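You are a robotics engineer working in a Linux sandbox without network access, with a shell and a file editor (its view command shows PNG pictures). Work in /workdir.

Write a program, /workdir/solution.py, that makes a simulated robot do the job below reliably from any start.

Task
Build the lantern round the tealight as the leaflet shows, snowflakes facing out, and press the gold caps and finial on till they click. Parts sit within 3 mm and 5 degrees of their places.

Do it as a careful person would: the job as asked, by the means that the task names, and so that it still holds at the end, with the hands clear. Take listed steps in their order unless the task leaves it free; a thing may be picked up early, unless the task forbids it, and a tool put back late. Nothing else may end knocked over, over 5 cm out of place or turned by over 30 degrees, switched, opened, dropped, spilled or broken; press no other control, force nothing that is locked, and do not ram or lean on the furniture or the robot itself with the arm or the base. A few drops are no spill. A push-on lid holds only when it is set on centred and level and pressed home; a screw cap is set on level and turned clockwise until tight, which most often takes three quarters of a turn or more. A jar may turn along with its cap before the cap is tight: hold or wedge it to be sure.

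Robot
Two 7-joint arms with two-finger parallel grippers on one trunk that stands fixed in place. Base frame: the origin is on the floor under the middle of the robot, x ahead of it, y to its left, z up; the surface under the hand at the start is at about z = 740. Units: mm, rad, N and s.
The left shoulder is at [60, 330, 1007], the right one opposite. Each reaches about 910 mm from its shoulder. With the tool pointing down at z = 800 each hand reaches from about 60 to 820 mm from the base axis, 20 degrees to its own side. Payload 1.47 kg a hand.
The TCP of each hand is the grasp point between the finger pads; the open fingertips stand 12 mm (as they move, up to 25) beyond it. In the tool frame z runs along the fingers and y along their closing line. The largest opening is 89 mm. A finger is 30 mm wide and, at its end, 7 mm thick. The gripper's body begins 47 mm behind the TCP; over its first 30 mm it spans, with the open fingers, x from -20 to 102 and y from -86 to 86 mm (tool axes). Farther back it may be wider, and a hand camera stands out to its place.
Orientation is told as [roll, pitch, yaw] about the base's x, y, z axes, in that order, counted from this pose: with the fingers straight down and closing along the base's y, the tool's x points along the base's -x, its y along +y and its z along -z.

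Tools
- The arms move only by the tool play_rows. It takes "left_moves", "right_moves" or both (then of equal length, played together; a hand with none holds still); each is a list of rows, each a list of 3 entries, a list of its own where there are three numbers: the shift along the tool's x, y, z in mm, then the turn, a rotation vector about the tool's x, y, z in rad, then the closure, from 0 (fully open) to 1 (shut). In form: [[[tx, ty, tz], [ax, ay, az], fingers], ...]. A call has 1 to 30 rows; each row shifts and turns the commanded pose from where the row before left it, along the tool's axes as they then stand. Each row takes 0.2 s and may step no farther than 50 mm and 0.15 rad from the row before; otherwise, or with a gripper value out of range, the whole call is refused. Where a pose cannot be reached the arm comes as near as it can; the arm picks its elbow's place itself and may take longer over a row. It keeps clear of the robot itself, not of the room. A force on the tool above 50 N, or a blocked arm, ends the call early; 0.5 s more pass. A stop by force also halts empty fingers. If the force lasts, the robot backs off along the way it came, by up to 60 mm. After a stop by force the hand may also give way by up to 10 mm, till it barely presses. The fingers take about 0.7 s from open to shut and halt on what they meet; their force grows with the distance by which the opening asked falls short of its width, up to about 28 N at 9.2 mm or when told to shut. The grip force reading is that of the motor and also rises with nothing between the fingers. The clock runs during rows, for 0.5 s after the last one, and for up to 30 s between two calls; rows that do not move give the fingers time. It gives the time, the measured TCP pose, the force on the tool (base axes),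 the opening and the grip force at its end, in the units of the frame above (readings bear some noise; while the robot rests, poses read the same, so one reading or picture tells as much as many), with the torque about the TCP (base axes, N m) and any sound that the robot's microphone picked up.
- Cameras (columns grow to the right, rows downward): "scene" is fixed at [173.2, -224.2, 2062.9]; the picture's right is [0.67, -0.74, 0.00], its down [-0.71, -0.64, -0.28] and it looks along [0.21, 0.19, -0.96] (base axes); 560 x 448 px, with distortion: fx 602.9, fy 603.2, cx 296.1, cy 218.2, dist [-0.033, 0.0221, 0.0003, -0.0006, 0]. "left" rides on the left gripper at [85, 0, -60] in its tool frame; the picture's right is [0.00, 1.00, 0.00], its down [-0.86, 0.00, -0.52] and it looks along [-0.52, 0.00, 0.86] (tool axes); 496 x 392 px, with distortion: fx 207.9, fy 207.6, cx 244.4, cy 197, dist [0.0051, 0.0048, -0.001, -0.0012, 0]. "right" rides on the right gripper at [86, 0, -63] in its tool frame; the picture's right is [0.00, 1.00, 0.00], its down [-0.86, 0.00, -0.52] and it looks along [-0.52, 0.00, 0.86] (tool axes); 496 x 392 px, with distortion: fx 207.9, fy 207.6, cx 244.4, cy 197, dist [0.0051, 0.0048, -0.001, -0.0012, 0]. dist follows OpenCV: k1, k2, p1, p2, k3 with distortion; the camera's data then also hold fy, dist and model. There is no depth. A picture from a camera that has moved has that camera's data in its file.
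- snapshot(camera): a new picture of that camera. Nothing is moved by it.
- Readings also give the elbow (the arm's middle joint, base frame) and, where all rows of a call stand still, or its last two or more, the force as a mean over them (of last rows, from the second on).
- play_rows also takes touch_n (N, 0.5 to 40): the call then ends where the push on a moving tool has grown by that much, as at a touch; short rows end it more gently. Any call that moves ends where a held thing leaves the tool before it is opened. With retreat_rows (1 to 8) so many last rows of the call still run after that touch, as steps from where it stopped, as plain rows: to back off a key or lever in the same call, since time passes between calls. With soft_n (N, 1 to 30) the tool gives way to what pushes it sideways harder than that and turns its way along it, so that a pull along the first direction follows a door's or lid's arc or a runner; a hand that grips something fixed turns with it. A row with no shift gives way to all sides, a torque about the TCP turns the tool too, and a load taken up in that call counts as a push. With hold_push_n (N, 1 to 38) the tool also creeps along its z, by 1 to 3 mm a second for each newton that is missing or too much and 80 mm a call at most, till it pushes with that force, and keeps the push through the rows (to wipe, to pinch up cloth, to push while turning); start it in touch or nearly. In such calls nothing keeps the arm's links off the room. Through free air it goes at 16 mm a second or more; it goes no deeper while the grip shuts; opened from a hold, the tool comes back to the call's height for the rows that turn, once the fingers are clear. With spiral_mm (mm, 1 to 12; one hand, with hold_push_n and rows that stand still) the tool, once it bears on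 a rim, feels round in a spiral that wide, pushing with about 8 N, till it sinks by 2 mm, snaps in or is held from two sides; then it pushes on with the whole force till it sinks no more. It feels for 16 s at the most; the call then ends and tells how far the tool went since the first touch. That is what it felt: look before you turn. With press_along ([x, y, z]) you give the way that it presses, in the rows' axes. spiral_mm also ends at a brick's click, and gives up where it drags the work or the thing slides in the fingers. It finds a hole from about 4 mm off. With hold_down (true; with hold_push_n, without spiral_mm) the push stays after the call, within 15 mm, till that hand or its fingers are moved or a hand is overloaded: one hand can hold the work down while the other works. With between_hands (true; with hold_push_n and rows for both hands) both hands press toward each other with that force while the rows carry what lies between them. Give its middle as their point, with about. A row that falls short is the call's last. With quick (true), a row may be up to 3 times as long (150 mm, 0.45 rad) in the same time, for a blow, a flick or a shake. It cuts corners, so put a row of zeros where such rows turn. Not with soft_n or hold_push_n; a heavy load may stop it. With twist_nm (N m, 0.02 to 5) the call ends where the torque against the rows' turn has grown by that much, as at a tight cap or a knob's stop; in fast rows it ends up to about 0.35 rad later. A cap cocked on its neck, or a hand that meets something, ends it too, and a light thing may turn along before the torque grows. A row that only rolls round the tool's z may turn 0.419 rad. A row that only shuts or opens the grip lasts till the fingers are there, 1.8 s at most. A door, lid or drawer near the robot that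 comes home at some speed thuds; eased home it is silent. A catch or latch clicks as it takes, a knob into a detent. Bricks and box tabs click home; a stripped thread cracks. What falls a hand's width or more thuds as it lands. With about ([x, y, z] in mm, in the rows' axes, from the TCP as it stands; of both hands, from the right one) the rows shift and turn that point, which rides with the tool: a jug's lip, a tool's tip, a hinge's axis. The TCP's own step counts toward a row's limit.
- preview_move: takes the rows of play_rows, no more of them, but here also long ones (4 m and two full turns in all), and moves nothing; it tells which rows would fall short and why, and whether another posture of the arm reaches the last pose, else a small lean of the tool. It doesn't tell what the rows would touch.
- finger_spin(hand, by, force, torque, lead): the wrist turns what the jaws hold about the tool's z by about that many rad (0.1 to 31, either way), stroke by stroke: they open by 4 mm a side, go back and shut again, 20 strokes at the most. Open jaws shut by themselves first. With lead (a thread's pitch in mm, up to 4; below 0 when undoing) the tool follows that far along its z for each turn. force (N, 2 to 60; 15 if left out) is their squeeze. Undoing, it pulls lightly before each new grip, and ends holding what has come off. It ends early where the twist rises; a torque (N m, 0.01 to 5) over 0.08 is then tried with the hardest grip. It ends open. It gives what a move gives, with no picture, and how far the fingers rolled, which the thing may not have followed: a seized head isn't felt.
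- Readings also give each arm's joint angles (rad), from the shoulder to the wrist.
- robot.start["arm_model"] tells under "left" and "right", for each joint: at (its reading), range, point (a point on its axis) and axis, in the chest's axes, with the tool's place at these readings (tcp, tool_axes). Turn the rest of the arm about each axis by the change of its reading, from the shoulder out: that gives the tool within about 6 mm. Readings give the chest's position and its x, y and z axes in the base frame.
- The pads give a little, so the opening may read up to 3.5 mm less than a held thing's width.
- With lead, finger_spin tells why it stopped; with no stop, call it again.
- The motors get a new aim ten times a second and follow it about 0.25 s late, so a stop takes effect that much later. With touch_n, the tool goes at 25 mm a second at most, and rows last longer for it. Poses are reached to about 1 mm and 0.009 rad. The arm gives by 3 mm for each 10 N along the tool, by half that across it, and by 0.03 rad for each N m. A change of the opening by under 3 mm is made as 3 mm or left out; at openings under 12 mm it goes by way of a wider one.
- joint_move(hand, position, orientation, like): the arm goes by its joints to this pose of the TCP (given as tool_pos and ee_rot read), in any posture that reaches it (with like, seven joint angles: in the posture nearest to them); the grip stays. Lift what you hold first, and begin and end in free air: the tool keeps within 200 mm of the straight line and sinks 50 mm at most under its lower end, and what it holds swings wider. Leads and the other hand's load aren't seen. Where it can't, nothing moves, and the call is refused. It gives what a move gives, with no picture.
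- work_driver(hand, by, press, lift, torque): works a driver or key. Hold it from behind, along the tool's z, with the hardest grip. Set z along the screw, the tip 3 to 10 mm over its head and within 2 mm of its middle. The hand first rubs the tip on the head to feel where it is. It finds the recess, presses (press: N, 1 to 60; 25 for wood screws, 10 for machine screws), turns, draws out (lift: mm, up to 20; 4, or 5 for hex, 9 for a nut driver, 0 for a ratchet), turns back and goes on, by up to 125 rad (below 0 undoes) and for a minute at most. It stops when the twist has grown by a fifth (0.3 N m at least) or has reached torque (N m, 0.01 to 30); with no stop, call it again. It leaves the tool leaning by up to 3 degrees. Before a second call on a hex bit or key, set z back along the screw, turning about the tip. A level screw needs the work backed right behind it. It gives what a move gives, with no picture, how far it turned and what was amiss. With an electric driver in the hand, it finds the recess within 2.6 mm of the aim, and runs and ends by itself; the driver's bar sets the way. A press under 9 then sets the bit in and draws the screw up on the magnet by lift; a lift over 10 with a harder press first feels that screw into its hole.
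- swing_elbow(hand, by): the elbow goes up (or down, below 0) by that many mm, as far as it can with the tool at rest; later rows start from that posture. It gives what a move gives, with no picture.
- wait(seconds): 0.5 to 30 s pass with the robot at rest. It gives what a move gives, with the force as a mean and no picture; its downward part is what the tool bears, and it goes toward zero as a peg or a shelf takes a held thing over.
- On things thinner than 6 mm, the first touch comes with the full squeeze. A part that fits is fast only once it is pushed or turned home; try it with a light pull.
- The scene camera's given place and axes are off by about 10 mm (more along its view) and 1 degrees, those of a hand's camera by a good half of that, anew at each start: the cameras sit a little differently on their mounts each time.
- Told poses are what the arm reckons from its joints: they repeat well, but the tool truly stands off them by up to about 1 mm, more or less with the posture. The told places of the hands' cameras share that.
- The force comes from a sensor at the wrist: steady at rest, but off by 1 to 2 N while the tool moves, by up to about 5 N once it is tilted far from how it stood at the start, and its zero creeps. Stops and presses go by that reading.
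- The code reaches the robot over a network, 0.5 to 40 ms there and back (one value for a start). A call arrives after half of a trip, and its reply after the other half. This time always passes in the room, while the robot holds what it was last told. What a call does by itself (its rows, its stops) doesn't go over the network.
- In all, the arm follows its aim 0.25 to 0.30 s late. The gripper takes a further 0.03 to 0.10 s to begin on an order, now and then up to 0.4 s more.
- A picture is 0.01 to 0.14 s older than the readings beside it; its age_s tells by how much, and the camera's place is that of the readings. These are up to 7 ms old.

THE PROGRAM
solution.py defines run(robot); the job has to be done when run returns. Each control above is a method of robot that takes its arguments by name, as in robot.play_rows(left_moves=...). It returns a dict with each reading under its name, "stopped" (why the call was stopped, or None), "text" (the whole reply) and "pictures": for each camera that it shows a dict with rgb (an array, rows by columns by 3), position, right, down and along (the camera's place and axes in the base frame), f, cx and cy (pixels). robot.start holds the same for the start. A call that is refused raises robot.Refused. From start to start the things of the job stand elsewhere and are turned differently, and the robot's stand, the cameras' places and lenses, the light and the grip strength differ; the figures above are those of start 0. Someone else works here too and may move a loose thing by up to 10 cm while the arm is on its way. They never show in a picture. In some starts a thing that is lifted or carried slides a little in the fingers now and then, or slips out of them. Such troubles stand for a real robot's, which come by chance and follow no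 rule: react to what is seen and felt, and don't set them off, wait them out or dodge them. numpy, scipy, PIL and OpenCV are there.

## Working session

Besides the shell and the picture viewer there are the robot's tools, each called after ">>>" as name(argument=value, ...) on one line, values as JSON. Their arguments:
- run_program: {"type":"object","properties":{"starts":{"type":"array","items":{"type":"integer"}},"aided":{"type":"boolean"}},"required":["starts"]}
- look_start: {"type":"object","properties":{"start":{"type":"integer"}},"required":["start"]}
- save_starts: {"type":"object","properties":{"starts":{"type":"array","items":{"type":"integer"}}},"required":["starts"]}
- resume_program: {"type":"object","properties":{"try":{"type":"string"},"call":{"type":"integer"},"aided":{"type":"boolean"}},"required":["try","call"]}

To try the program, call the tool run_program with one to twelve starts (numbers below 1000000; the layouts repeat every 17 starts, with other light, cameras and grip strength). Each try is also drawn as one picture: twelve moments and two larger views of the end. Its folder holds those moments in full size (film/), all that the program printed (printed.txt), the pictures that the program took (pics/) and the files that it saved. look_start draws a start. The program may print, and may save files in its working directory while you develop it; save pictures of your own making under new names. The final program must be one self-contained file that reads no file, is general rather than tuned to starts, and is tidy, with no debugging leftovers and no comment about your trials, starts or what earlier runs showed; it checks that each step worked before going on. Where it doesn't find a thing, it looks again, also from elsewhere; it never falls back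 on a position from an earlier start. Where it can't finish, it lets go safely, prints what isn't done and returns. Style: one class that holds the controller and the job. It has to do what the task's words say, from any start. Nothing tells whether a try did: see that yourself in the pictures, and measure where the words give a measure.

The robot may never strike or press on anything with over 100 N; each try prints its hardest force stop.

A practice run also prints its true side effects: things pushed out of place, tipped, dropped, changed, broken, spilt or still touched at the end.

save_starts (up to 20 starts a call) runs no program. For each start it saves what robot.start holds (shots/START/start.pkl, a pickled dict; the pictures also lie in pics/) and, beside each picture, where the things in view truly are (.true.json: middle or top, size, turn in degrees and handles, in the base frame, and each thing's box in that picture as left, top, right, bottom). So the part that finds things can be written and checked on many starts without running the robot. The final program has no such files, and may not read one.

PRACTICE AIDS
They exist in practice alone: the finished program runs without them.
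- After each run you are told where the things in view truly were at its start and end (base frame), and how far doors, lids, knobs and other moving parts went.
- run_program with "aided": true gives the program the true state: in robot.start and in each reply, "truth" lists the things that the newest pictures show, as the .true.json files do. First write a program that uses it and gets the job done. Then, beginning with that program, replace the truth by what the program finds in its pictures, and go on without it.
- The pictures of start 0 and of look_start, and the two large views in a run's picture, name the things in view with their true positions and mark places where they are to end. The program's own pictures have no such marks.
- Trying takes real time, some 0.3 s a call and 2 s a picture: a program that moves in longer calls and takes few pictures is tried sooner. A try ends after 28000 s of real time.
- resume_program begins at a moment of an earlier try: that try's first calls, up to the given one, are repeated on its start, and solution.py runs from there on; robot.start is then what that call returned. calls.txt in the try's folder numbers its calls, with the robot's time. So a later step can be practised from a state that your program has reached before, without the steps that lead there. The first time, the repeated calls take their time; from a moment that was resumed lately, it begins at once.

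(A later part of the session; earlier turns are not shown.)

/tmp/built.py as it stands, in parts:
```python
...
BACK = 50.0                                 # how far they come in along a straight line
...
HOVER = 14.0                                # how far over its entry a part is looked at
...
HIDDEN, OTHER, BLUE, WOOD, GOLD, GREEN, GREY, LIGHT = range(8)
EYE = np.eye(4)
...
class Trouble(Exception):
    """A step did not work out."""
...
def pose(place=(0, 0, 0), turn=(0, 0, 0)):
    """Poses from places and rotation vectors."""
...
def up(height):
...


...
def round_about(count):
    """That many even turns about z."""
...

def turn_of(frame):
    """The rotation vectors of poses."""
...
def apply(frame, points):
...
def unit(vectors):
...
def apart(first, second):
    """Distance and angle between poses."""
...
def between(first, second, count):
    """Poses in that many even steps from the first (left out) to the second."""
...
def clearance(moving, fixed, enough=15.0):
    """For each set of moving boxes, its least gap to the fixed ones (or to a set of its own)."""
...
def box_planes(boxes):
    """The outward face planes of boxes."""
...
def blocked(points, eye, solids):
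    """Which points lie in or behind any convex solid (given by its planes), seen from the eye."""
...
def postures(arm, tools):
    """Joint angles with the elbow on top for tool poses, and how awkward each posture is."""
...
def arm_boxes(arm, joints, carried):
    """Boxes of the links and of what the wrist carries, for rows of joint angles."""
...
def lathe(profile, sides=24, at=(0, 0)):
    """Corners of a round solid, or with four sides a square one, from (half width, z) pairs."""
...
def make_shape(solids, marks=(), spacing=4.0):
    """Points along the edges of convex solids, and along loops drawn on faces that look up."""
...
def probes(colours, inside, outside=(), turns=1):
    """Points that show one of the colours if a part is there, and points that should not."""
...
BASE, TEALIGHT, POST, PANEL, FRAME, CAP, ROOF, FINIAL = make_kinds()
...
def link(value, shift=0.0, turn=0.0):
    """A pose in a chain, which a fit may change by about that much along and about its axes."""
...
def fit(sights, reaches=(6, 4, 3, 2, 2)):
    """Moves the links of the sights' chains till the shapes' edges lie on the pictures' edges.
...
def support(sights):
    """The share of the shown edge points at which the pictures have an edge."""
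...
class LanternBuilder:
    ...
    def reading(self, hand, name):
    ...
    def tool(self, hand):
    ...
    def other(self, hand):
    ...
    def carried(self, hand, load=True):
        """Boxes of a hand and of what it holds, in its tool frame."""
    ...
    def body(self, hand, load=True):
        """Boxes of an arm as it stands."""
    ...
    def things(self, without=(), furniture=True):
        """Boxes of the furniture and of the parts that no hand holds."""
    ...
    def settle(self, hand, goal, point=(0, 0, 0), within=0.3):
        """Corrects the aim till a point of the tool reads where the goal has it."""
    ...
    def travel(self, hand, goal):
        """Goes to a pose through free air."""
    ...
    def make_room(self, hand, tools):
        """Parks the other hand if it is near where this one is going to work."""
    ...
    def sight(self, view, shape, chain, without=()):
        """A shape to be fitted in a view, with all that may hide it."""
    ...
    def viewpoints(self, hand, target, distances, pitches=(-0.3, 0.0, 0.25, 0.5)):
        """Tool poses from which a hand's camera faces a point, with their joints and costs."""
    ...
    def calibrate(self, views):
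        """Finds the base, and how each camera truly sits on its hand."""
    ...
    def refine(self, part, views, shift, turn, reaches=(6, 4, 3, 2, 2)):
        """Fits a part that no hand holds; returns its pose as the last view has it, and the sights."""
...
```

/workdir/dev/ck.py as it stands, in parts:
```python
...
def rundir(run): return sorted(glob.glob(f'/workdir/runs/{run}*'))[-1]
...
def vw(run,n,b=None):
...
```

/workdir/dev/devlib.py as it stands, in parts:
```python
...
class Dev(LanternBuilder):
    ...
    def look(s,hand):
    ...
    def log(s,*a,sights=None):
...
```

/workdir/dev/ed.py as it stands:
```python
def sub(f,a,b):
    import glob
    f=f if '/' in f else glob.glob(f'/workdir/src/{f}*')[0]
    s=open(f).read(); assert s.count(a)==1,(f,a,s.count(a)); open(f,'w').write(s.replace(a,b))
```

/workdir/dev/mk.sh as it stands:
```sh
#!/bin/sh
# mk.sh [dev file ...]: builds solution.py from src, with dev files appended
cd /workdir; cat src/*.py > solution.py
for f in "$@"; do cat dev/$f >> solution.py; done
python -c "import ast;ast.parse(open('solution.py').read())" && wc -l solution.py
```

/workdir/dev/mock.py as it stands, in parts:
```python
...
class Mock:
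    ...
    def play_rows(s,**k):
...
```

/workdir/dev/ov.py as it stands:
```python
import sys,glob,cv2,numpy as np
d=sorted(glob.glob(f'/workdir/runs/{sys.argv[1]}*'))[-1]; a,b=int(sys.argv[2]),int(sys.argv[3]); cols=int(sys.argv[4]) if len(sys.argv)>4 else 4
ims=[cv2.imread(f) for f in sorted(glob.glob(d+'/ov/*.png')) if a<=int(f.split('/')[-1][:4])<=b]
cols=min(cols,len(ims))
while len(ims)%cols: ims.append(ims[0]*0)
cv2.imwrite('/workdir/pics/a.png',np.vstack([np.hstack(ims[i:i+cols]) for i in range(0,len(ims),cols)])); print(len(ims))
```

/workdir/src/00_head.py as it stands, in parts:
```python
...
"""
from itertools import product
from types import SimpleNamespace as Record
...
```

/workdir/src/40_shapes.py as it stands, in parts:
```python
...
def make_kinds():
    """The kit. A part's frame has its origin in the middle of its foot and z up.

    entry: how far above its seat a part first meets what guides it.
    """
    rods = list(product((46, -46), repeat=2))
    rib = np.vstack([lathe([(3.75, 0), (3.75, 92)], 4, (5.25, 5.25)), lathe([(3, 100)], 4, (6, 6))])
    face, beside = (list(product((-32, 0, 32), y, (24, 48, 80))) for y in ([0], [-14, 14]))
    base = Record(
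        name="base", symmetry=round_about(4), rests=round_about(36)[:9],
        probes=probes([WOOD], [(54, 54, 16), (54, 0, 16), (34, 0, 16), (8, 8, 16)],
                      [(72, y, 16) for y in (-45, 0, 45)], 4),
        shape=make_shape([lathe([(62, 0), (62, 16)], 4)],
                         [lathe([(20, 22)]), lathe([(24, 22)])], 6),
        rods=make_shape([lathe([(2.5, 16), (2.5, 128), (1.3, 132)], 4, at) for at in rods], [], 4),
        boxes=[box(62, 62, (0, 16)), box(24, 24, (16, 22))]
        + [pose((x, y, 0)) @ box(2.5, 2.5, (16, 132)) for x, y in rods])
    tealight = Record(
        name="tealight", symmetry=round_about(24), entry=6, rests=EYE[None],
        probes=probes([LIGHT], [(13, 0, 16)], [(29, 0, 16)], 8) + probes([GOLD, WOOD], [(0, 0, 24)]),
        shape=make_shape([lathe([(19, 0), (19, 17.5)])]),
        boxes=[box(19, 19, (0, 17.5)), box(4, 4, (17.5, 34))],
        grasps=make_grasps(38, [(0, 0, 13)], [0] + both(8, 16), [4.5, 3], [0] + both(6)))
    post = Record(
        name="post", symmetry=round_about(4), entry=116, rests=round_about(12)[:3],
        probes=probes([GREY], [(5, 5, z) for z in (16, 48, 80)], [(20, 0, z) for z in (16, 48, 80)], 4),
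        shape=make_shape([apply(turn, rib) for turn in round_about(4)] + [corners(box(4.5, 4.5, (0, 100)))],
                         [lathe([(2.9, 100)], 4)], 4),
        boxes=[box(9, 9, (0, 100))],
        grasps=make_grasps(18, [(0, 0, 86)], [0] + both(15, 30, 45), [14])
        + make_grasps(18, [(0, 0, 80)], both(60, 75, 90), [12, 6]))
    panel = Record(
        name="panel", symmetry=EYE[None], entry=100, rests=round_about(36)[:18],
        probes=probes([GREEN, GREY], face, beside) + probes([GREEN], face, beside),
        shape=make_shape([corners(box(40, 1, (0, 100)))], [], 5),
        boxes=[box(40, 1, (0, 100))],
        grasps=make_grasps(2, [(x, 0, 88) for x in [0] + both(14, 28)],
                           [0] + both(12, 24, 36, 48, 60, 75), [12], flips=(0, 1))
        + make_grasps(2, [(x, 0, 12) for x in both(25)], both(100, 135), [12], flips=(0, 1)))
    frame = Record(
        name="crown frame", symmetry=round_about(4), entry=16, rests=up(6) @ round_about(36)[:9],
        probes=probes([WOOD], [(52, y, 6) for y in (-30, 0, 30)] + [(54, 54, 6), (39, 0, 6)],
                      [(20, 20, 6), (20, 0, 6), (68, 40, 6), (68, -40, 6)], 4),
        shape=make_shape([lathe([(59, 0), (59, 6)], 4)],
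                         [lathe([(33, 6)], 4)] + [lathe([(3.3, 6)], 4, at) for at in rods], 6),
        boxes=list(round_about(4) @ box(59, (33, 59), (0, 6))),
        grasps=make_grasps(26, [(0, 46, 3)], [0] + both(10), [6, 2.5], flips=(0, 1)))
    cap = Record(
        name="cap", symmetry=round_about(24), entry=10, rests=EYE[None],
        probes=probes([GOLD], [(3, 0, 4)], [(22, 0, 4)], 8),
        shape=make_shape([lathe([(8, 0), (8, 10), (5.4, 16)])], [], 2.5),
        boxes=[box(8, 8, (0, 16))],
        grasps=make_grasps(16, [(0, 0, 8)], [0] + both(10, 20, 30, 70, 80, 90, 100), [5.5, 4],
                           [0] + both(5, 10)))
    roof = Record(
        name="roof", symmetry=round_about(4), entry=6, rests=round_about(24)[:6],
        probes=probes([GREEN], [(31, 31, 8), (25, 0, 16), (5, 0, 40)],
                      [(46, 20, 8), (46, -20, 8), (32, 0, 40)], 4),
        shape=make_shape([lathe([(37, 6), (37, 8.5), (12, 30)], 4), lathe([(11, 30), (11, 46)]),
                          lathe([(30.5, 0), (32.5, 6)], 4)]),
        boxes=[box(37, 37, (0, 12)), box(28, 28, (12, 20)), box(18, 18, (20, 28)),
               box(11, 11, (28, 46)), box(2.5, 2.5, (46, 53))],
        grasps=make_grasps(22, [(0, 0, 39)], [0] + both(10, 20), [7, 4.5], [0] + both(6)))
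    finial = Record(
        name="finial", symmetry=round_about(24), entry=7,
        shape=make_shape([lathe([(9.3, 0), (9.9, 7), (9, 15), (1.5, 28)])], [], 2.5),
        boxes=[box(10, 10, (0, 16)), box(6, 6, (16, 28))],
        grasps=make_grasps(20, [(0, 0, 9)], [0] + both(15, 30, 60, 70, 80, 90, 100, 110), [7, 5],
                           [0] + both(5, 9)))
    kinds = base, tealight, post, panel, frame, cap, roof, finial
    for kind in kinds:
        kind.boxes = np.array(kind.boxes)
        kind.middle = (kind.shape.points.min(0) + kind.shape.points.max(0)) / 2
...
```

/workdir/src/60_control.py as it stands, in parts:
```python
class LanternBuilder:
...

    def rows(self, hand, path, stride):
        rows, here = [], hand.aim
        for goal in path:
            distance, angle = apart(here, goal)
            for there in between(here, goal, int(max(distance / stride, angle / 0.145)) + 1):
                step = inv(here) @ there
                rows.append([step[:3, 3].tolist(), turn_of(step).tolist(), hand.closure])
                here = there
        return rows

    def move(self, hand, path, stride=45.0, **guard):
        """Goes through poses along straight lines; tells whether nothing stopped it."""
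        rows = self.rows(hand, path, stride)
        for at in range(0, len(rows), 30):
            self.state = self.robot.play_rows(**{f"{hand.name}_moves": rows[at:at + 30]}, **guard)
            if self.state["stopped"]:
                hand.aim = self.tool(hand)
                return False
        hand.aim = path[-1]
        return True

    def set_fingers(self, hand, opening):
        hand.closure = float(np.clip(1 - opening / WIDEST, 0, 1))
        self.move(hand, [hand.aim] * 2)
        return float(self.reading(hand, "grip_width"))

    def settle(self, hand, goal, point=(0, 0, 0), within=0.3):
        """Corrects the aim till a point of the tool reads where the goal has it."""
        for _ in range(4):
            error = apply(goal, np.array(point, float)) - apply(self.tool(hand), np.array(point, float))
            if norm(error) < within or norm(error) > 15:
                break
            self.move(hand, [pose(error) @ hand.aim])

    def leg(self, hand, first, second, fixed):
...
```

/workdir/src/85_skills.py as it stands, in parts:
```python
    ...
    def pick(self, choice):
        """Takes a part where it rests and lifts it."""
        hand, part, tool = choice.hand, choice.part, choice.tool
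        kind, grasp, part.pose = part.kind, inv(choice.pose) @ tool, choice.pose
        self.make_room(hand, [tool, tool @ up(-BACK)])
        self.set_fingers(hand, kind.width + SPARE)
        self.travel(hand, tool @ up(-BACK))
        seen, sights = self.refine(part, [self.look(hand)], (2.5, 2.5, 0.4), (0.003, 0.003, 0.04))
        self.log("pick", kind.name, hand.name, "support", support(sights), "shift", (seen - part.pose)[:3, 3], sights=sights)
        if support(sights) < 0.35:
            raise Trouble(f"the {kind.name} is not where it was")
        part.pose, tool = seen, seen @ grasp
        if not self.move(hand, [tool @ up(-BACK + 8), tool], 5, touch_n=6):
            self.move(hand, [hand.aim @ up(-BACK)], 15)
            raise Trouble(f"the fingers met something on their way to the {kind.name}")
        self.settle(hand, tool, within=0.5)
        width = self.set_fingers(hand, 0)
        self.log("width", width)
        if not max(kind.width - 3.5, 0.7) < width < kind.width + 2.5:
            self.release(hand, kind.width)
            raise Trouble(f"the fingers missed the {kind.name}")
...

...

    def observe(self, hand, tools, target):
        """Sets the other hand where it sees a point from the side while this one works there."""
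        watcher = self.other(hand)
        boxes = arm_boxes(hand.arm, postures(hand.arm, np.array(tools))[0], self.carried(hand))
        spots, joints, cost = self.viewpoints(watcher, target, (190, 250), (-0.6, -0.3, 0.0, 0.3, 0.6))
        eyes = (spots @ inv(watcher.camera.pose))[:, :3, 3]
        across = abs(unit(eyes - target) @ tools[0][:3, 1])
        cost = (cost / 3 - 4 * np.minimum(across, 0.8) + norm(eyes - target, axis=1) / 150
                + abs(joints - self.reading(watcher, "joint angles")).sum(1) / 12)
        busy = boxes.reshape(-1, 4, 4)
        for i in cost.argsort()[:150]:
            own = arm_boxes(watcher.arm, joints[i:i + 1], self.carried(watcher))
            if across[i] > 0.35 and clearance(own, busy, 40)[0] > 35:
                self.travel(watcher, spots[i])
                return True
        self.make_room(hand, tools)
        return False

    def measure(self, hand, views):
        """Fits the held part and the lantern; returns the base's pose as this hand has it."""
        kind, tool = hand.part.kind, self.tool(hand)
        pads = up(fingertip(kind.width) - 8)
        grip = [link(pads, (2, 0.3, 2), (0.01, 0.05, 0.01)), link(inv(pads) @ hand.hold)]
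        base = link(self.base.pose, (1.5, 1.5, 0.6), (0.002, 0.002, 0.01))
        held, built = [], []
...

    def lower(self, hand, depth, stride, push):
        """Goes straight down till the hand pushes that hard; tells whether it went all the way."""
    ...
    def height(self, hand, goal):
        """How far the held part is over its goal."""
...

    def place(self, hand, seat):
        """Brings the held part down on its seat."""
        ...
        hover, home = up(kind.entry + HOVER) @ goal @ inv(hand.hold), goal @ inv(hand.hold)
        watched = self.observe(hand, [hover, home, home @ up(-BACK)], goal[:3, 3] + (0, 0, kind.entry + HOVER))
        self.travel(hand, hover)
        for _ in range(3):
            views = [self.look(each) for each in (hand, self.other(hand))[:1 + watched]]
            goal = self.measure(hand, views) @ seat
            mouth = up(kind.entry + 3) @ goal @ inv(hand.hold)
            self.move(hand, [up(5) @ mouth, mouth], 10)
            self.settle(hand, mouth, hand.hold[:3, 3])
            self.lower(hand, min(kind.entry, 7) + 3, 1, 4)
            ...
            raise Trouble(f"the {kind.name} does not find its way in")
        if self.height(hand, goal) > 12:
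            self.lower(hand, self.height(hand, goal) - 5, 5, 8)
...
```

View /workdir/pics/a.png

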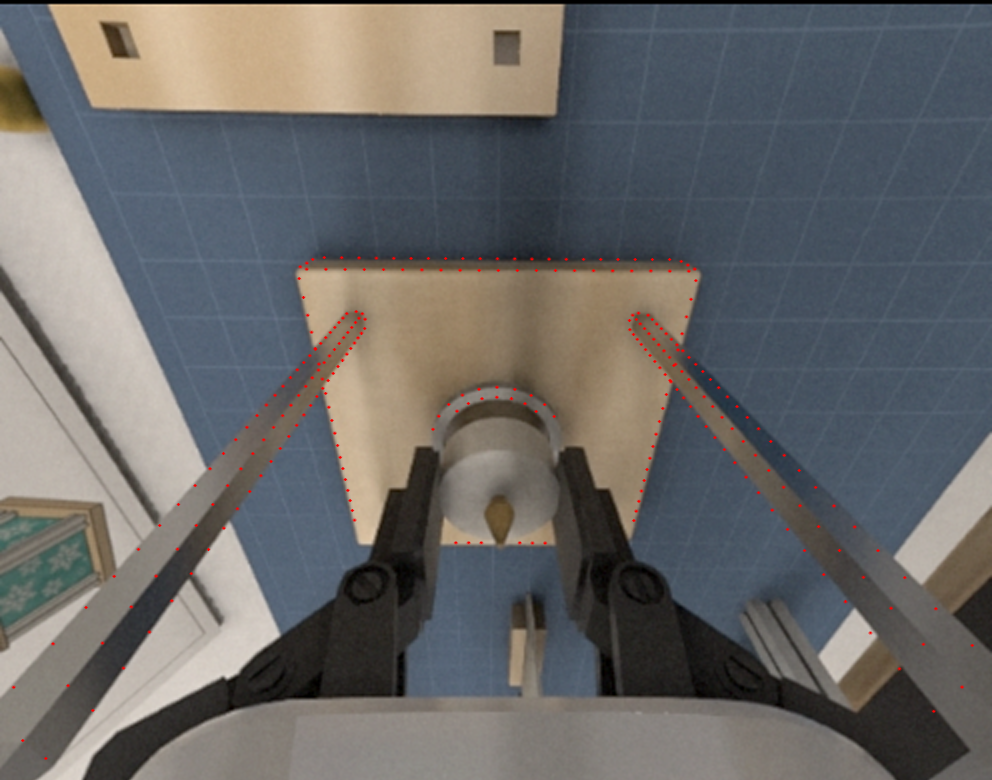

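```bash
cd /workdir/dev; python - <<'E'
from ed import sub
sub('60','''    def rows(self, hand, path, stride):
        rows, here = [], hand.aim
        for goal in path:
            distance, angle = apart(here, goal)
            for there in between(here, goal, int(max(distance / stride, angle / 0.145)) + 1):
                step = inv(here) @ there
                rows.append([step[:3, 3].tolist(), turn_of(step).tolist(), hand.closure])
                here = there
        return rows

    def move(self, hand, path, stride=45.0, **guard):
        """Goes through poses along straight lines; tells whether nothing stopped it."""
        rows = self.rows(hand, path, stride)
        for at in range(0, len(rows), 30):
            self.state = self.robot.play_rows(**{f"{hand.name}_moves": rows[at:at + 30]}, **guard)
            if self.state["stopped"]:
                hand.aim = self.tool(hand)
                return False
        hand.aim = path[-1]
        return True
''','''    def move(self, hand, path, stride=45.0, **guard):
        """Goes through poses along straight lines; tells whether nothing stopped it."""
        poses = [hand.aim]
        for goal in path:
            distance, angle = apart(poses[-1], goal)
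            poses += list(between(poses[-1], goal, int(max(distance / stride, angle / 0.145)) + 1))
        steps = inv(poses[:-1]) @ poses[1:]
        rows = [[step[:3, 3].tolist(), turn_of(step).tolist(), hand.closure] for step in steps]
        for at in range(0, len(rows), 30):
            self.state = self.robot.play_rows(**{f"{hand.name}_moves": rows[at:at + 30]}, **guard)
            if self.state["stopped"]:
                hand.aim = self.tool(hand)
                if "as was asked" in self.state["stopped"]:
                    line = np.concatenate([between(a, b, 12) for a, b in zip(poses, poses[1:])])
                    hand.aim = line[apart(hand.aim, line)[0].argmin()]
                return False
        hand.aim = path[-1]
        return True
''')
sub('60','''    def settle(self, hand, goal, point=(0, 0, 0), within=0.3):
        """Corrects the aim till a point of the tool reads where the goal has it."""
        for _ in range(4):
            error = apply(goal, np.array(point, float)) - apply(self.tool(hand), np.array(point, float))
            if norm(error) < within or norm(error) > 15:
                break
            self.move(hand, [pose(error) @ hand.aim])
''','''    def settle(self, hand, goal, point=np.zeros(3), within=0.45):
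        """Corrects the aim till a point of the tool reads where the goal has it."""
        for share in (0.8, 0.5, 0.4, 0.4, 0.4):
            error = apply(goal, point) - apply(self.tool(hand), point)
            if not within < norm(error * (1, 1, 0.5)) < 15:
                break
            self.move(hand, [pose(share * error) @ hand.aim])
''')
sub('85','self.settle(hand, tool, within=0.5)','self.settle(hand, tool)')
sub('85','(190, 250), (-0.6, -0.3, 0.0, 0.3, 0.6))','(230, 300), (-1.1, -0.75, 0.75, 1.1))')
sub('85','''            if across[i] > 0.35 and clearance(own, busy, 40)[0] > 35:''',
'''            if (across[i] > 0.35 and clearance(own, busy, 40)[0] > 35
                    and not blocked(target[None], eyes[i], covers)[0]):''')
sub('85','''        busy = boxes.reshape(-1, 4, 4)
''','''        busy = boxes.reshape(-1, 4, 4)
        covers = box_planes(np.concatenate([self.things(), tools[0] @ self.carried(hand, load=False)]))
''')
sub('85','link(pads, (2, 0.3, 2), (0.01, 0.05, 0.01))','link(pads, (0.5, 0.3, 0.4), (0.005, 0.01, 0.005))')
s=open('/workdir/src/85_skills.py').read()
a=s.index('        for _ in range(3):\n            views = '); b=s.index('        if self.height(hand, goal) > 12')
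s=s[:a]+'''        views = [self.look(each) for each in (hand, self.other(hand))[:1 + watched]]
        goal = self.measure(hand, views) @ seat
        if not self.enter(hand, goal):
            raise Trouble(f"the {kind.name} does not find its way in")
'''+s[b:]
s=s.replace('''    def place(self''','''    def enter(self, hand, goal):
        """Feels for the way in, always at the likeliest spot that no touch has ruled out."""
        kind = hand.part.kind
        spots = np.array(list(product(np.arange(-4, 4.1, 0.5), np.arange(-4, 4.1, 0.5), [0])))
        chance = np.exp(-norm(spots, axis=1) ** 2 / 3)
        fits = norm(spots[:, None] - spots, axis=2) < kind.play
        for _ in range(10):
            mouth = pose(spots[(fits @ chance).argmax()] + (0, 0, kind.entry + 2.5)) @ goal @ inv(hand.hold)
            self.move(hand, [up(2) @ mouth, mouth], 6)
            self.settle(hand, mouth, hand.hold[:3, 3])
            self.lower(hand, min(kind.entry, 7) + 2.5, 1, 3.5)
            offset = (self.tool(hand) @ hand.hold - goal)[:3, 3] - (0, 0, kind.entry)
            self.log("entered", offset, self.reading(hand, "wrist_force"))
            if offset[2] < -3:
                return True
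            chance[norm((spots - offset)[:, :2], axis=1) < kind.play] *= 0.15
            self.move(hand, [up(3) @ hand.aim])
        return False

    def place(self''')
open('/workdir/src/85_skills.py','w').write(s)
for k,p in (('entry=6, rests=EYE[None],\n        probes=probes([LIGHT]',0.9),('entry=116,',1.5),('entry=100,',1.5),('entry=16,',1.8),('entry=10,',2),('entry=6, rests=round_about(24)[:6]',2),('entry=7,',1.5)):
    e=k.split(',')[0]; sub('40',k,k.replace(e+',',f'{e}, play={p},',1))
sub('40','''first meets what guides it.
''','''first meets what guides it; play: how far it may
    be off to the side there.
''')
E
cd ..; sh dev/mk.sh devlib.py truth.py phys.py
```

```text
1190 solution.py
```

>>> resume_program(try="013_start0", call=56, aided=true)

```text
start 0: the program ran to its end; ended at 125 s after 11 calls; force stops 0; side effects: lantern light is still touched; picture: runs/017_start0/film.png
truly, at the start (base frame, mm): battery tealight middle [392.0, -3.0, 765.0], turned -79.0 degrees; grooved post middle [405.0, 280.0, 798.0], turned -90.0 degrees; snowflake panel middle [539.0, 255.0, 798.0], turned -90.0 degrees; grooved post middle [405.0, 225.0, 798.0], turned -90.0 degrees; snowflake panel middle [539.0, 140.0, 798.0], turned -90.0 degrees; grooved post middle [405.0, 170.0, 798.0], turned -90.0 degrees; snowflake panel middle [629.0, 255.0, 798.0], turned -90.0 degrees; grooved post middle [405.0, 115.0, 798.0], turned -90.0 degrees; snowflake panel middle [629.0, 140.0, 798.0], turned -90.0 degrees; crown frame middle [605.0, -180.0, 759.0], turned -90.0 degrees; lantern roof middle [605.0, -310.0, 774.0], turned -90.0 degrees; corner cap middle [409.0, -353.0, 756.0], turned 128.0 degrees; corner cap middle [698.0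, -123.0, 748.0], turned -25.0 degrees; corner cap middle [341.0, -117.0, 748.0], turned -80.0 degrees; corner cap middle [395.0, -305.0, 756.0], turned -90.0 degrees; pointed finial middle [451.0, -303.0, 758.0], turned 38.0 degrees
truly, at the end (base frame, mm): battery tealight middle [392.0, -3.0, 795.0], turned -79.0 degrees; grooved post middle [405.0, 280.0, 798.0], turned -90.0 degrees; snowflake panel middle [539.0, 255.0, 798.0], turned -90.0 degrees; grooved post middle [405.0, 225.0, 798.0], turned -90.0 degrees; snowflake panel middle [539.0, 140.0, 798.0], turned -90.0 degrees; grooved post middle [405.0, 170.0, 798.0], turned -90.0 degrees; snowflake panel middle [629.0, 255.0, 798.0], turned -90.0 degrees; grooved post middle [405.0, 115.0, 798.0], turned -90.0 degrees; snowflake panel middle [629.0, 140.0, 798.0], turned -90.0 degrees; crown frame middle [605.0, -180.0, 759.0], turned -90.0 degrees; lantern roof middle [605.0, -310.0, 774.0], turned -90.0 degrees; corner cap middle [409.0, -353.0, 756.0], turned 128.0 degrees; corner cap middle [698.0, -123.0, 748.0], turned -25.0 degrees; corner cap middle [341.0, -117.0, 748.0], turned -80.0 degrees; corner cap middle [395.0, -305.0, 756.0], turned -90.0 degrees; pointed finial middle [452.0, -305.0, 758.0], turned -49.0 degrees
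```

```bash
cd /workdir/runs/017_start0; cat log.txt | tr -s ' '; tail -4 trace.txt
```

```text
56 choice tealight left 1.71 [392. -3. 748.] z [ 0. 0. -1.]
59 pick tealight left support 0.87 shift [ 0.5 0.4 -0.2]
66 width 37.40
67 TROUBLE no clear way for the right arm
64 t121.0 play_rows left 1 {} [392.6, -3.6, 780.2] F[0.2, -0.1, 0.5] w52.2  
65 t121.8 play_rows left 1 {} [392.6, -3.6, 780.3] F[0.2, 0.4, 0.5] w52.2  
66 t123.2 play_rows left 2 {} [392.2, -2.4, 780.3] F[0.1, 0.2, 0.5] w37.4  
67 t124.5 play_rows left 4 {} [392.6, -3.1, 810.7] F[0.1, 0.3, 0.6] w37.4  
```

```bash
cd /workdir/dev; python - <<'E'
from ed import sub
s=open('/workdir/src/85_skills.py').read()
a=s.index('    def observe('); b=s.index('    def measure(')
s=s[:a]+'''    def observe(self, hand, tools, target):
        """Sets the other hand where it sees a point from the side while this one works there."""
        watcher = self.other(hand)
        joints = postures(hand.arm, np.array(tools))[0]
        busy = arm_boxes(hand.arm, joints, self.carried(hand)).reshape(-1, 4, 4)
        covers = box_planes(np.concatenate([self.things(), self.body(hand, load=False)]))
        spots, joints, cost = self.viewpoints(watcher, target, (230, 300), (-1.1, -0.75, 0.75, 1.1))
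        eyes = (spots @ inv(watcher.camera.pose))[:, :3, 3]
        across = abs(unit(eyes - target) @ hand.aim[:3, 1])
        cost = (cost / 3 - 4 * np.minimum(across, 0.8) + norm(eyes - target, axis=1) / 150
                + abs(joints - self.reading(watcher, "joint angles")).sum(1) / 12)
        clear = clearance(arm_boxes(watcher.arm, joints, self.carried(watcher)), busy, 40) > 35
        order = [i for i in cost.argsort()
                 if clear[i] and across[i] > 0.35 and not blocked(target[None], eyes[i], covers)[0]]
        for i in order[:4]:
            with suppress(Trouble):
                self.travel(watcher, spots[i])
                return True
        self.make_room(hand, tools)
        return False

'''+s[b:]
open('/workdir/src/85_skills.py','w').write(s)
sub('85','''        watched = self.observe(hand, [hover, home, home @ up(-BACK)], goal[:3, 3] + (0, 0, kind.entry + HOVER))
        self.travel(hand, hover)
''','''        self.make_room(hand, [hover])
        self.travel(hand, hover)
        watched = self.observe(hand, [hover, home, home @ up(-BACK)], goal[:3, 3] + (0, 0, kind.entry + HOVER + 2))
''')
sub('00','from itertools','from contextlib import suppress\nfrom itertools')
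E
cd ..; sh dev/mk.sh devlib.py truth.py phys.py
```

```text
1193 solution.py
```

>>> resume_program(try="013_start0", call=56, aided=true)

```text
start 0: the program ran to its end; ended at 551 s after 238 calls; force stops 0; side effects: none; picture: runs/018_start0/film.png
truly, at the start (base frame, mm): battery tealight middle [392.0, -3.0, 765.0], turned -79.0 degrees; grooved post middle [405.0, 280.0, 798.0], turned -90.0 degrees; snowflake panel middle [539.0, 255.0, 798.0], turned -90.0 degrees; grooved post middle [405.0, 225.0, 798.0], turned -90.0 degrees; snowflake panel middle [539.0, 140.0, 798.0], turned -90.0 degrees; grooved post middle [405.0, 170.0, 798.0], turned -90.0 degrees; snowflake panel middle [629.0, 255.0, 798.0], turned -90.0 degrees; grooved post middle [405.0, 115.0, 798.0], turned -90.0 degrees; snowflake panel middle [629.0, 140.0, 798.0], turned -90.0 degrees; crown frame middle [605.0, -180.0, 759.0], turned -90.0 degrees; lantern roof middle [605.0, -310.0, 774.0], turned -90.0 degrees; corner cap middle [409.0, -353.0, 756.0], turned 128.0 degrees; corner cap middle [698.0, -123.0, 748.0], turned -25.0 degrees; corner cap middle [341.0, -117.0, 748.0], turned -80.0 degrees; corner cap middle [395.0, -305.0, 756.0], turned -90.0 degrees; pointed finial middle [451.0, -303.0, 758.0], turned 38.0 degrees
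truly, at the end (base frame, mm): battery tealight middle [561.0, -19.0, 782.0], turned -15.0 degrees; grooved post middle [514.0, -66.0, 815.0], turned -91.0 degrees; snowflake panel middle [514.0, -21.0, 815.0], turned -90.0 degrees; grooved post middle [514.0, 26.0, 815.0], turned -91.0 degrees; snowflake panel middle [562.0, -67.0, 815.0], turned 1.0 degrees; grooved post middle [606.0, -66.0, 815.0], turned -89.0 degrees; snowflake panel middle [560.0, 25.0, 815.0], turned -180.0 degrees; grooved post middle [606.0, 26.0, 815.0], turned -90.0 degrees; snowflake panel middle [605.0, -20.0, 815.0], turned 90.0 degrees; crown frame middle [560.0, -20.0, 868.0], turned -90.0 degrees; lantern roof middle [605.0, -310.0, 774.0], turned -90.0 degrees; corner cap middle [454.0, -338.0, 756.0], turned 114.0 degrees; corner cap middle [698.0, -123.0, 748.0], turned -25.0 degrees; corner cap middle [341.0, -117.0, 748.0], turned -80.0 degrees; corner cap middle [395.0, -305.0, 756.0], turned -90.0 degrees; pointed finial middle [452.0, -305.0, 758.0], turned -49.0 degrees
```

```bash
cd /workdir/runs/018_start0; cat log.txt | tr -s ' '; tail -4 trace.txt
```

```text
56 choice tealight left 1.71 [392. -3. 748.] z [ 0. 0. -1.]
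59 pick tealight left support 0.85 shift [ 0.5 0.4 -0.2]
66 width 37.40
71 measure 2 support 0.46 0.75 grip [-0.4 0.1 -0.1] [-0.5 -2.3 0. ] sd [0.3 0.2 0.3 4.8 8.1 5. ] base [-0.1 -0.3 1.5]
78 entered [-0.4 -0.7 -2.2] [0.2 0.1 1.2]
83 entered [ 0.4 0.9 -3.1] [-0.3 0.6 0.4]
84 seated 2.71 [0. 0.4 0.3] [0.3 1. ]
86 == CK tealight t152 real50
86 choice post left 0.24 [405. 115. 748.] z [ 0. 0. -1.]
90 pick post left support 0.95 shift [0.1 0.1 0.7]
93 width 18.10
99 measure 2 support 0.84 0.89 grip [ 0.3 0.1 -0.8] [ 2.9 6.8 -1.2] sd [0.2 0.1 0.2 1.5 2.8 4.4] base [ 0.4 -1.1 0.7]
106 entered [ 0.2 -0.1 -7. ] [0.2 0.4 0.2]
107 down 3.83 [0.2 0.5 0.1]
108 seated 1.53 [0.1 0.7 0.6] [-0.2 -0.1]
110 == CK post t199 real111
110 choice post right 0.63 [405. 170. 748.] z [ 0. 0. -1.]
114 pick post right support 0.92 shift [-0. -0.1 0.7]
117 width 18.10
123 measure 2 support 0.85 0.83 grip [ 0.1 0. -0.7] [-1.1 9.6 0.7] sd [0.2 0.1 0.2 1.5 3.3 4.6] base [-0. 0.7 0.1]
130 entered [ 0.4 -0.2 -6.4] [-0.1 0.2 0. ]
131 down 4.71 [0. 0.1 0. ]
132 seated 1.71 [0.2 0.1 0.4] [ 0.6 -1.2]
134 == CK post t243 real176
134 choice post right 0.22 [405. 225. 748.] z [ 0. 0. -1.]
138 pick post right support 0.93 shift [0.3 0.2 0.9]
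142 width 18.10
147 measure 2 support 0.79 0.77 grip [-0.2 0. -0.6] [ 0.7 4.7 -0.5] sd [0.2 0.1 0.2 1.6 3.2 4.5] base [0.1 0.3 1.8]
150 entered [-0.4 -0.1 -6.9] [ 0. 0.4 -0.4]
151 down 4.33 [ 0. 0. -0.2]
152 seated 0.23 [-0.2 -0.1 0.1] [ 0.6 -0.4]
154 == CK post t283 real234
154 choice post left 0.64 [405. 280. 748.] z [ 0. 0. -1.]
157 pick post left support 0.90 shift [-0.3 0.1 0.8]
164 width 18.10
170 measure 2 support 0.85 0.79 grip [ 0. 0.1 -0.3] [ 6.1 7. -0.1] sd [0.2 0.1 0.3 1.8 3. 4.5] base [0.5 0.2 1. ]
173 entered [ 0. -0.3 -6.3] [0.4 0.6 0.2]
174 down 4.09 [ 0.6 0.5 -0.3]
175 seated 0.99 [0.5 0.7 0.5] [-0.5 -1. ]
177 == CK post t326 real299
177 choice panel left 0.33 [629. 140. 748.] z [ 0. 0. -1.]
180 pick panel left support 0.75 shift [-0.5 0.3 -0. ]
183 width 1.90
190 measure 2 support 0.84 0.78 grip [ 0.2 0.1 -0.5] [2.7 4.8 1.5] sd [0.2 0.1 0.3 1.7 3.1 3. ] base [ 0.2 -0.9 1.2]
192 entered [-0.5 0.2 -6.6] [0.2 0.7 0.5]
193 down 4.62 [0.4 0.8 0.4]
194 seated 0.12 [0.4 1.2 0.9] [-0.6 -0.2]
196 == CK panel t368 real363
196 choice panel left 0.51 [629. 255. 748.] z [ 0. 0. -1.]
200 pick panel left support 0.59 shift [-1. 0.2 -0. ]
207 width 1.90
213 measure 2 support 0.82 0.75 grip [-0.9 0.1 -0.5] [ 1.7 -1.3 0.9] sd [0.2 0.1 0.3 1.7 3.9 3.3] base [ 0.8 -0.7 1.5]
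216 entered [-0.6 0.3 -6.4] [0.2 0.6 0.1]
217 down 5.49 [ 0.2 0.6 -0.1]
218 seated -0.11 [0.1 0.9 0.6] [-0.3 -0.8]
220 == CK panel t412 real433
220 choice panel left 0.25 [539. 140. 748.] z [ 0. 0. -1.]
223 pick panel left support 0.62 shift [-1.6 0. 0. ]
227 width 1.90
233 measure 2 support 0.85 0.76 grip [0.1 0. 0.1] [ 1.4 -4.9 2.7] sd [0.2 0.1 0.2 1.8 3.2 3.4] base [ 0.5 -0.4 1.8]
236 entered [-0.5 -0.2 -6.4] [0.5 0.6 0. ]
237 down 5.55 [ 0.4 0.5 -0.2]
238 seated -0.25 [0.4 0.8 0.4] [ 1. -0.5]
240 == CK panel t451 real485
240 choice panel left 0.44 [539. 255. 748.] z [ 0. 0. -1.]
243 pick panel left support 0.82 shift [0.4 0.9 0.1]
246 width 1.90
252 measure 2 support 0.90 0.70 grip [ 0.5 0.1 -0.5] [ 1.5 -1. 1.8] sd [0.2 0.1 0.2 1.6 2.8 2.9] base [ 0.1 -1.1 1.3]
256 entered [-0. 0.1 -6.5] [-0.1 0.8 0.2]
257 down 5.21 [-0.1 0.6 0.1]
258 seated 0.21 [0. 1.4 0.7] [ 0.3 -0.7]
260 == CK panel t492 real544
260 choice crown frame right 1.10 [ 605. -180. 756.] z [ 0. 0. -1.]
264 pick crown frame right support 0.83 shift [0.3 0.7 1.7]
271 width 25.90
276 measure 2 support 0.89 0.75 grip [ 0.5 -0. -0.1] [8.6 4.4 1.6] sd [0.1 0.1 0.1 1.4 1.3 1. ] base [-0.1 -0.4 2.2]
280 entered [-0.1 -0.1 -7.1] [ 0. -0.2 -0.5]
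281 seated 0.41 [0.1 0. 0. ] [ 0. -0.]
283 == CK crown frame t532 real585
283 choice cap right 3.60 [ 409. -353. 748.] z [-0.2 -0. -1. ]
286 pick cap right support 0.86 shift [-0.6 0.2 -0. ]
292 width 0.00
294 TROUBLE the fingers missed the cap
291 t547.3 play_rows right 1 {} [411.8, -352.0, 776.5] F[0.2, -0.2, -0.2] w30.0  
292 t548.7 play_rows right 2 {} [411.8, -352.0, 776.4] F[0.1, -0.2, -0.2] w0.0  
293 t550.0 play_rows right 2 {} [412.0, -352.2, 777.4] F[0.2, -0.3, 0.1] w30.0  
294 t551.4 play_rows right 4 {} [419.8, -351.3, 826.4] F[0.1, -0.1, -0.4] w30.0  
```

```bash
cd /workdir/runs/018_start0; awk '$1>=135 && $1<=154' trace.txt | cut -c1-110; awk '$1>=284' trace.txt | cut -c1-110; python - <<'E'
import pickle,os,glob
for f in sorted(glob.glob('vw/*.pkl'),key=os.path.getmtime)[6:13]: print(f,round(os.path.getmtime(f)%10000,1))
E
```

```text
135 t248.4 play_rows left 25 {} [288.0, 440.0, 1088.6] F[0.3, 0.7, 0.6] w32.6  
136 t249.4 play_rows right 2 {} [606.8, -65.4, 911.8] F[-0.1, 0.3, -0.3] w32.6  
137 t252.6 play_rows right 13 {} [404.7, 223.5, 895.1] F[0.0, 0.1, -0.1] w32.6  
138 snap right
139 t255.4 play_rows right 11 {'touch_n': 6} [405.0, 223.7, 845.0] F[0.2, 0.3, -0.2] w32.6  
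140 t256.2 play_rows right 1 {} [405.5, 224.0, 845.7] F[0.1, 0.1, 0.0] w32.6  
141 t257.0 play_rows right 1 {} [404.9, 224.8, 845.6] F[-0.1, 0.2, -0.1] w32.6  
142 t258.4 play_rows right 2 {} [404.9, 224.8, 845.6] F[0.0, 0.2, 0.0] w18.1  
143 t259.7 play_rows right 4 {} [405.2, 224.7, 875.8] F[-0.1, 0.0, -0.4] w18.1  
144 t262.6 play_rows right 11 {} [513.5, 24.6, 990.6] F[0.0, 0.1, -0.3] w18.1  
145 t268.7 play_rows left 26 {} [329.7, -16.7, 973.8] F[0.3, 0.6, 0.2] w32.6  
146 snap right
147 snap left
148 t270.1 play_rows right 3 {} [514.1, 24.8, 980.7] F[0.0, 0.3, -0.2] w18.1  
149 t270.9 play_rows right 1 {} [513.8, 27.1, 980.9] F[-0.1, 0.2, -0.1] w18.1  
150 t273.4 play_rows right 10 {'touch_n': 3.5} [513.6, 26.8, 971.6] F[0.0, 0.4, -0.4] w18.1  
151 t278.2 play_rows right 21 {'touch_n': 8} [514.2, 26.3, 866.8] F[0.0, 0.0, -0.2] w18.1  
152 t280.5 play_rows right 8 {'touch_n': 4} [514.6, 26.5, 862.7] F[-0.2, -0.1, 0.1] w18.1 stopped in row 8 (ri
153 t281.7 play_rows right 2 {} [514.6, 26.4, 862.7] F[-0.1, 0.0, 0.0] w32.6  
154 t283.0 play_rows right 4 {} [513.2, 27.0, 913.1] F[-0.1, -0.1, -0.4] w32.6  
284 t538.2 play_rows right 2 {} [605.1, -19.9, 938.3] F[0.2, 0.0, -0.6] w30.0  
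285 t541.4 play_rows right 13 {} [420.9, -355.0, 825.5] F[0.3, -0.1, -0.4] w30.0  
286 snap right
287 t544.2 play_rows right 11 {'touch_n': 6} [412.2, -356.1, 775.4] F[0.5, 0.0, -0.2] w30.0  
288 t545.0 play_rows right 1 {} [411.6, -353.5, 776.2] F[0.4, -0.3, -0.2] w30.0  
289 t545.8 play_rows right 1 {} [412.7, -353.0, 776.5] F[0.3, -0.2, -0.1] w30.0  
290 t546.5 play_rows right 1 {} [411.7, -351.9, 776.4] F[0.2, -0.1, -0.2] w30.0  
291 t547.3 play_rows right 1 {} [411.8, -352.0, 776.5] F[0.2, -0.2, -0.2] w30.0  
292 t548.7 play_rows right 2 {} [411.8, -352.0, 776.4] F[0.1, -0.2, -0.2] w0.0  
293 t550.0 play_rows right 2 {} [412.0, -352.2, 777.4] F[0.2, -0.3, 0.1] w30.0  
294 t551.4 play_rows right 4 {} [419.8, -351.3, 826.4] F[0.1, -0.1, -0.4] w30.0  
vw/114.pkl 1244.6
vw/122.pkl 1267.1
vw/123.pkl 1267.5
vw/138.pkl 1309.0
vw/146.pkl 1330.5
vw/147.pkl 1330.9
vw/157.pkl 1366.9
```

View /workdir/runs/018_start0/film.png

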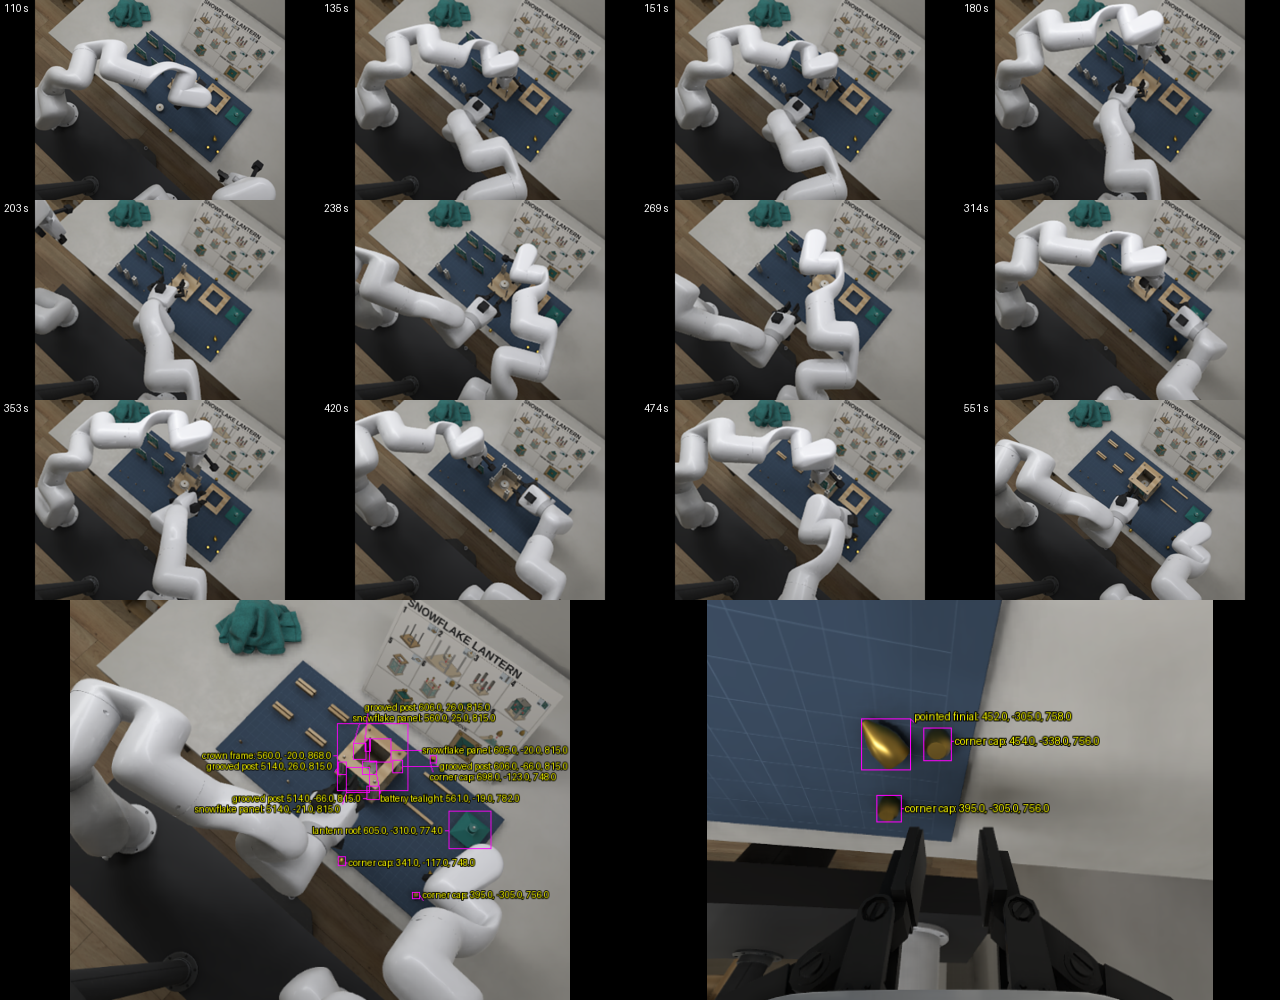

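```bash
cd /workdir/dev
cat > t.py <<'E'
from ck import *
np.set_printoptions(precision=1)
for n in (70,98,122,146,169,189,212,232,251,275):
    out=[]
    for two in (0,1):
        b,v=vw('018',n); views=[v]+([vw('018',n+1,b)[1]] if two else []); h=v.hand; b.log=lambda *a,**k:None
        h0=h.hold; B=b.measure(h,views); rel=inv(B)@b.tool(h)@h.hold
        if not two: nom=inv(B)@b.tool(h)@h0; raw=inv(b.base.pose)@b.tool(h)@h0
        out.append(rel)
    print(n,h.part.kind.name,'own-two',(out[0]-out[1])[:3,3],turn_of(inv(out[1])@out[0])*1e3,'nomhold-two',(nom-out[1])[:3,3],'blind-two',(raw-out[1])[:3,3])
E
python t.py; python ov.py 018 98 276 6
```

```text
70 tealight own-two [-0.  0. -0.] [-0.1 -0.   0.4] nomhold-two [ 0.1 -0.4 -0.1] blind-two [-0.  -0.7  1.4]
98 post own-two [-0.2  0.7  0.1] [-1.8  2.4 -0.7] nomhold-two [-0.3  1.  -0.4] blind-two [-0.   0.2 -0.2]
122 post own-two [-0.  -0.3  0.1] [0.  1.6 0.6] nomhold-two [-0.1 -0.9 -0.5] blind-two [-0.1 -0.  -0.6]
146 post own-two [-0.  -0.2 -0.2] [-0.1  0.9  0. ] nomhold-two [ 0.  -0.3 -0.6] blind-two [0.2 0.  1.3]
169 post own-two [0.1 0.  0. ] [0.4 2.7 0.7] nomhold-two [-0.6 -0.4 -0.3] blind-two [ 0.  -0.4  0.6]
189 panel own-two [-0.1  1.1 -1.5] [-1.1  8.1  0.6] nomhold-two [-0.2  0.8 -1.5] blind-two [0.1 0.1 0.7]
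212 panel own-two [ 1.   0.  -0.8] [ 0.6 -0.3 -1.1] nomhold-two [ 1.1 -0.1 -0.9] blind-two [ 1.4 -0.9  1. ]
232 panel own-two [ 0.4 -0.1  0.1] [-0.3  6.2  0.8] nomhold-two [ 0.3 -0.1  0.1] blind-two [ 0.7 -0.7  1.9]
251 panel own-two [-0.1  0.3 -1.3] [-1.1  3.9 -1. ] nomhold-two [-0.1  0.6 -1.3] blind-two [-0.1 -0.5  0.7]
275 crown frame own-two [0.2 0.3 0.7] [-0.3 -1.1  0. ] nomhold-two [ 0.2 -0.4  0.1] blind-two [ 0.1 -0.6  1.7]
30
```

```bash
cd /workdir/dev; ls ../runs/013_start0/vw | tr '\n' ' '; cat > t.py <<'E'
from ck import *
np.set_printoptions(precision=1)
ns=sorted(int(f.split('/')[-1][:-4]) for f in glob.glob(rundir('013')+'/vw/*.pkl'))[8:22]
for half in (61,61.5,62):
    BASE.shape=make_shape([lathe([(half, 0), (half, 16)], 4)],[lathe([(20, 22)]), lathe([(24, 22)])], 6)
    b,_=vw('013',ns[0]); views=[vw('013',n,b)[1] for n in ns]
    s=b.calibrate(views); print(half,'sup',support(s).round(3),b.base.pose[:3,3],[inv(h.camera.pose)[:3,3] for h in b.hands])
    cams=[h.camera.pose for h in b.hands]; B0=b.base.pose
    def load(n):
        c,v=vw('018',n)
        for h,T in zip(c.hands,cams): h.camera=link(T)
        return c,v
    out=[]
    for n in (70,71,98,99,122,146,169):
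        c,v=load(n); B=link(B0,(2,2,2),(0.001,0.001,0.003)); s=c.sight(v,BASE.shape,[v.hand.camera,link(inv(v.tool)),B],[c.base]); fit([s],(4,3,2,2)); out.append((B.pose-B0)[:3,3])
    print(' base',*out); out=[]
    for n,k in ((59,TEALIGHT),(90,POST),(114,POST),(180,PANEL),(223,PANEL),(264,FRAME),(286,CAP)):
        c,v=load(n); p=min([p for p in c.parts if p.kind is k],key=lambda p:norm((p.pose-v.tool)[:2,3])); T,s=c.refine(p,[v],3,0.003); out.append((T-p.pose)[:3,3])
    print(' parts',*out)
E
python t.py
```

```text
11.pkl 14.pkl 16.pkl 18.pkl 20.pkl 24.pkl 26.pkl 28.pkl 30.pkl 32.pkl 35.pkl 38.pkl 4.pkl 42.pkl 44.pkl 47.pkl 49.pkl 51.pkl 53.pkl 56.pkl 59.pkl 6.pkl 8.pkl 61 sup 0.862 [560.1 -19.7 748.3] [array([ 92.1,  -3.6, -74.1]), array([ 85.3,   2.7, -64.3])]
 base [ 0.  -0.1  0.1] [-1.5  0.3  0.6] [ 0.6 -0.5  1.1] [0.5 0.7 1.2] [0.6 0.  0.8] [-0.2  0.1  0.7] [-0.  -0.2  0.9]
 parts [ 1.7  1.  -3.5] [ 0.1  0.5 -1. ] [ 0.1 -0.1 -0.8] [-0.6  0.3 -0.8] [-1.5  0.4 -1.4] [ 0.4 -0.3 -1.1] [-1.5  0.  -2.1]
61.5 sup 0.857 [560.1 -19.7 748.2] [array([ 92.7,  -3.6, -75.8]), array([ 85.8,   2.5, -65.8])]
 base [-0.  -0.1  0.8] [-1.4  0.2  0.5] [ 0.2 -0.7  0.4] [0.1 0.3 0.3] [0.2 0.3 0. ] [ 0.1 -0.3  0.1] [0.2 0.1 0.3]
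 parts [ 1.2  0.7 -2.1] [ 0.2 -0.   0.5] [0.1 0.3 0.6] [-0.6  0.1 -0. ] [-1.5  0.  -0.1] [0.4 0.3 0.3] [-1.1  0.1 -1.1]
62 sup 0.852 [560.1 -19.7 748.2] [array([ 93.4,  -3.6, -77.4]), array([ 86.2,   2.6, -67.4])]
 base [-0.1 -0.   1.4] [-1.5  0.2  0.4] [-0.2 -1.  -0.3] [-0.4 -0.1 -0.6] [-0.2  0.6 -0.8] [ 0.5 -0.7 -0.7] [ 0.5  0.5 -0.4]
 parts [ 0.7  0.5 -0.6] [ 0.2 -0.6  2. ] [0.1 0.8 2. ] [-0.6  0.4  1. ] [-1.5 -0.3  1.1] [0.4 0.8 1.8] [-0.7  0.2 -0. ]
```

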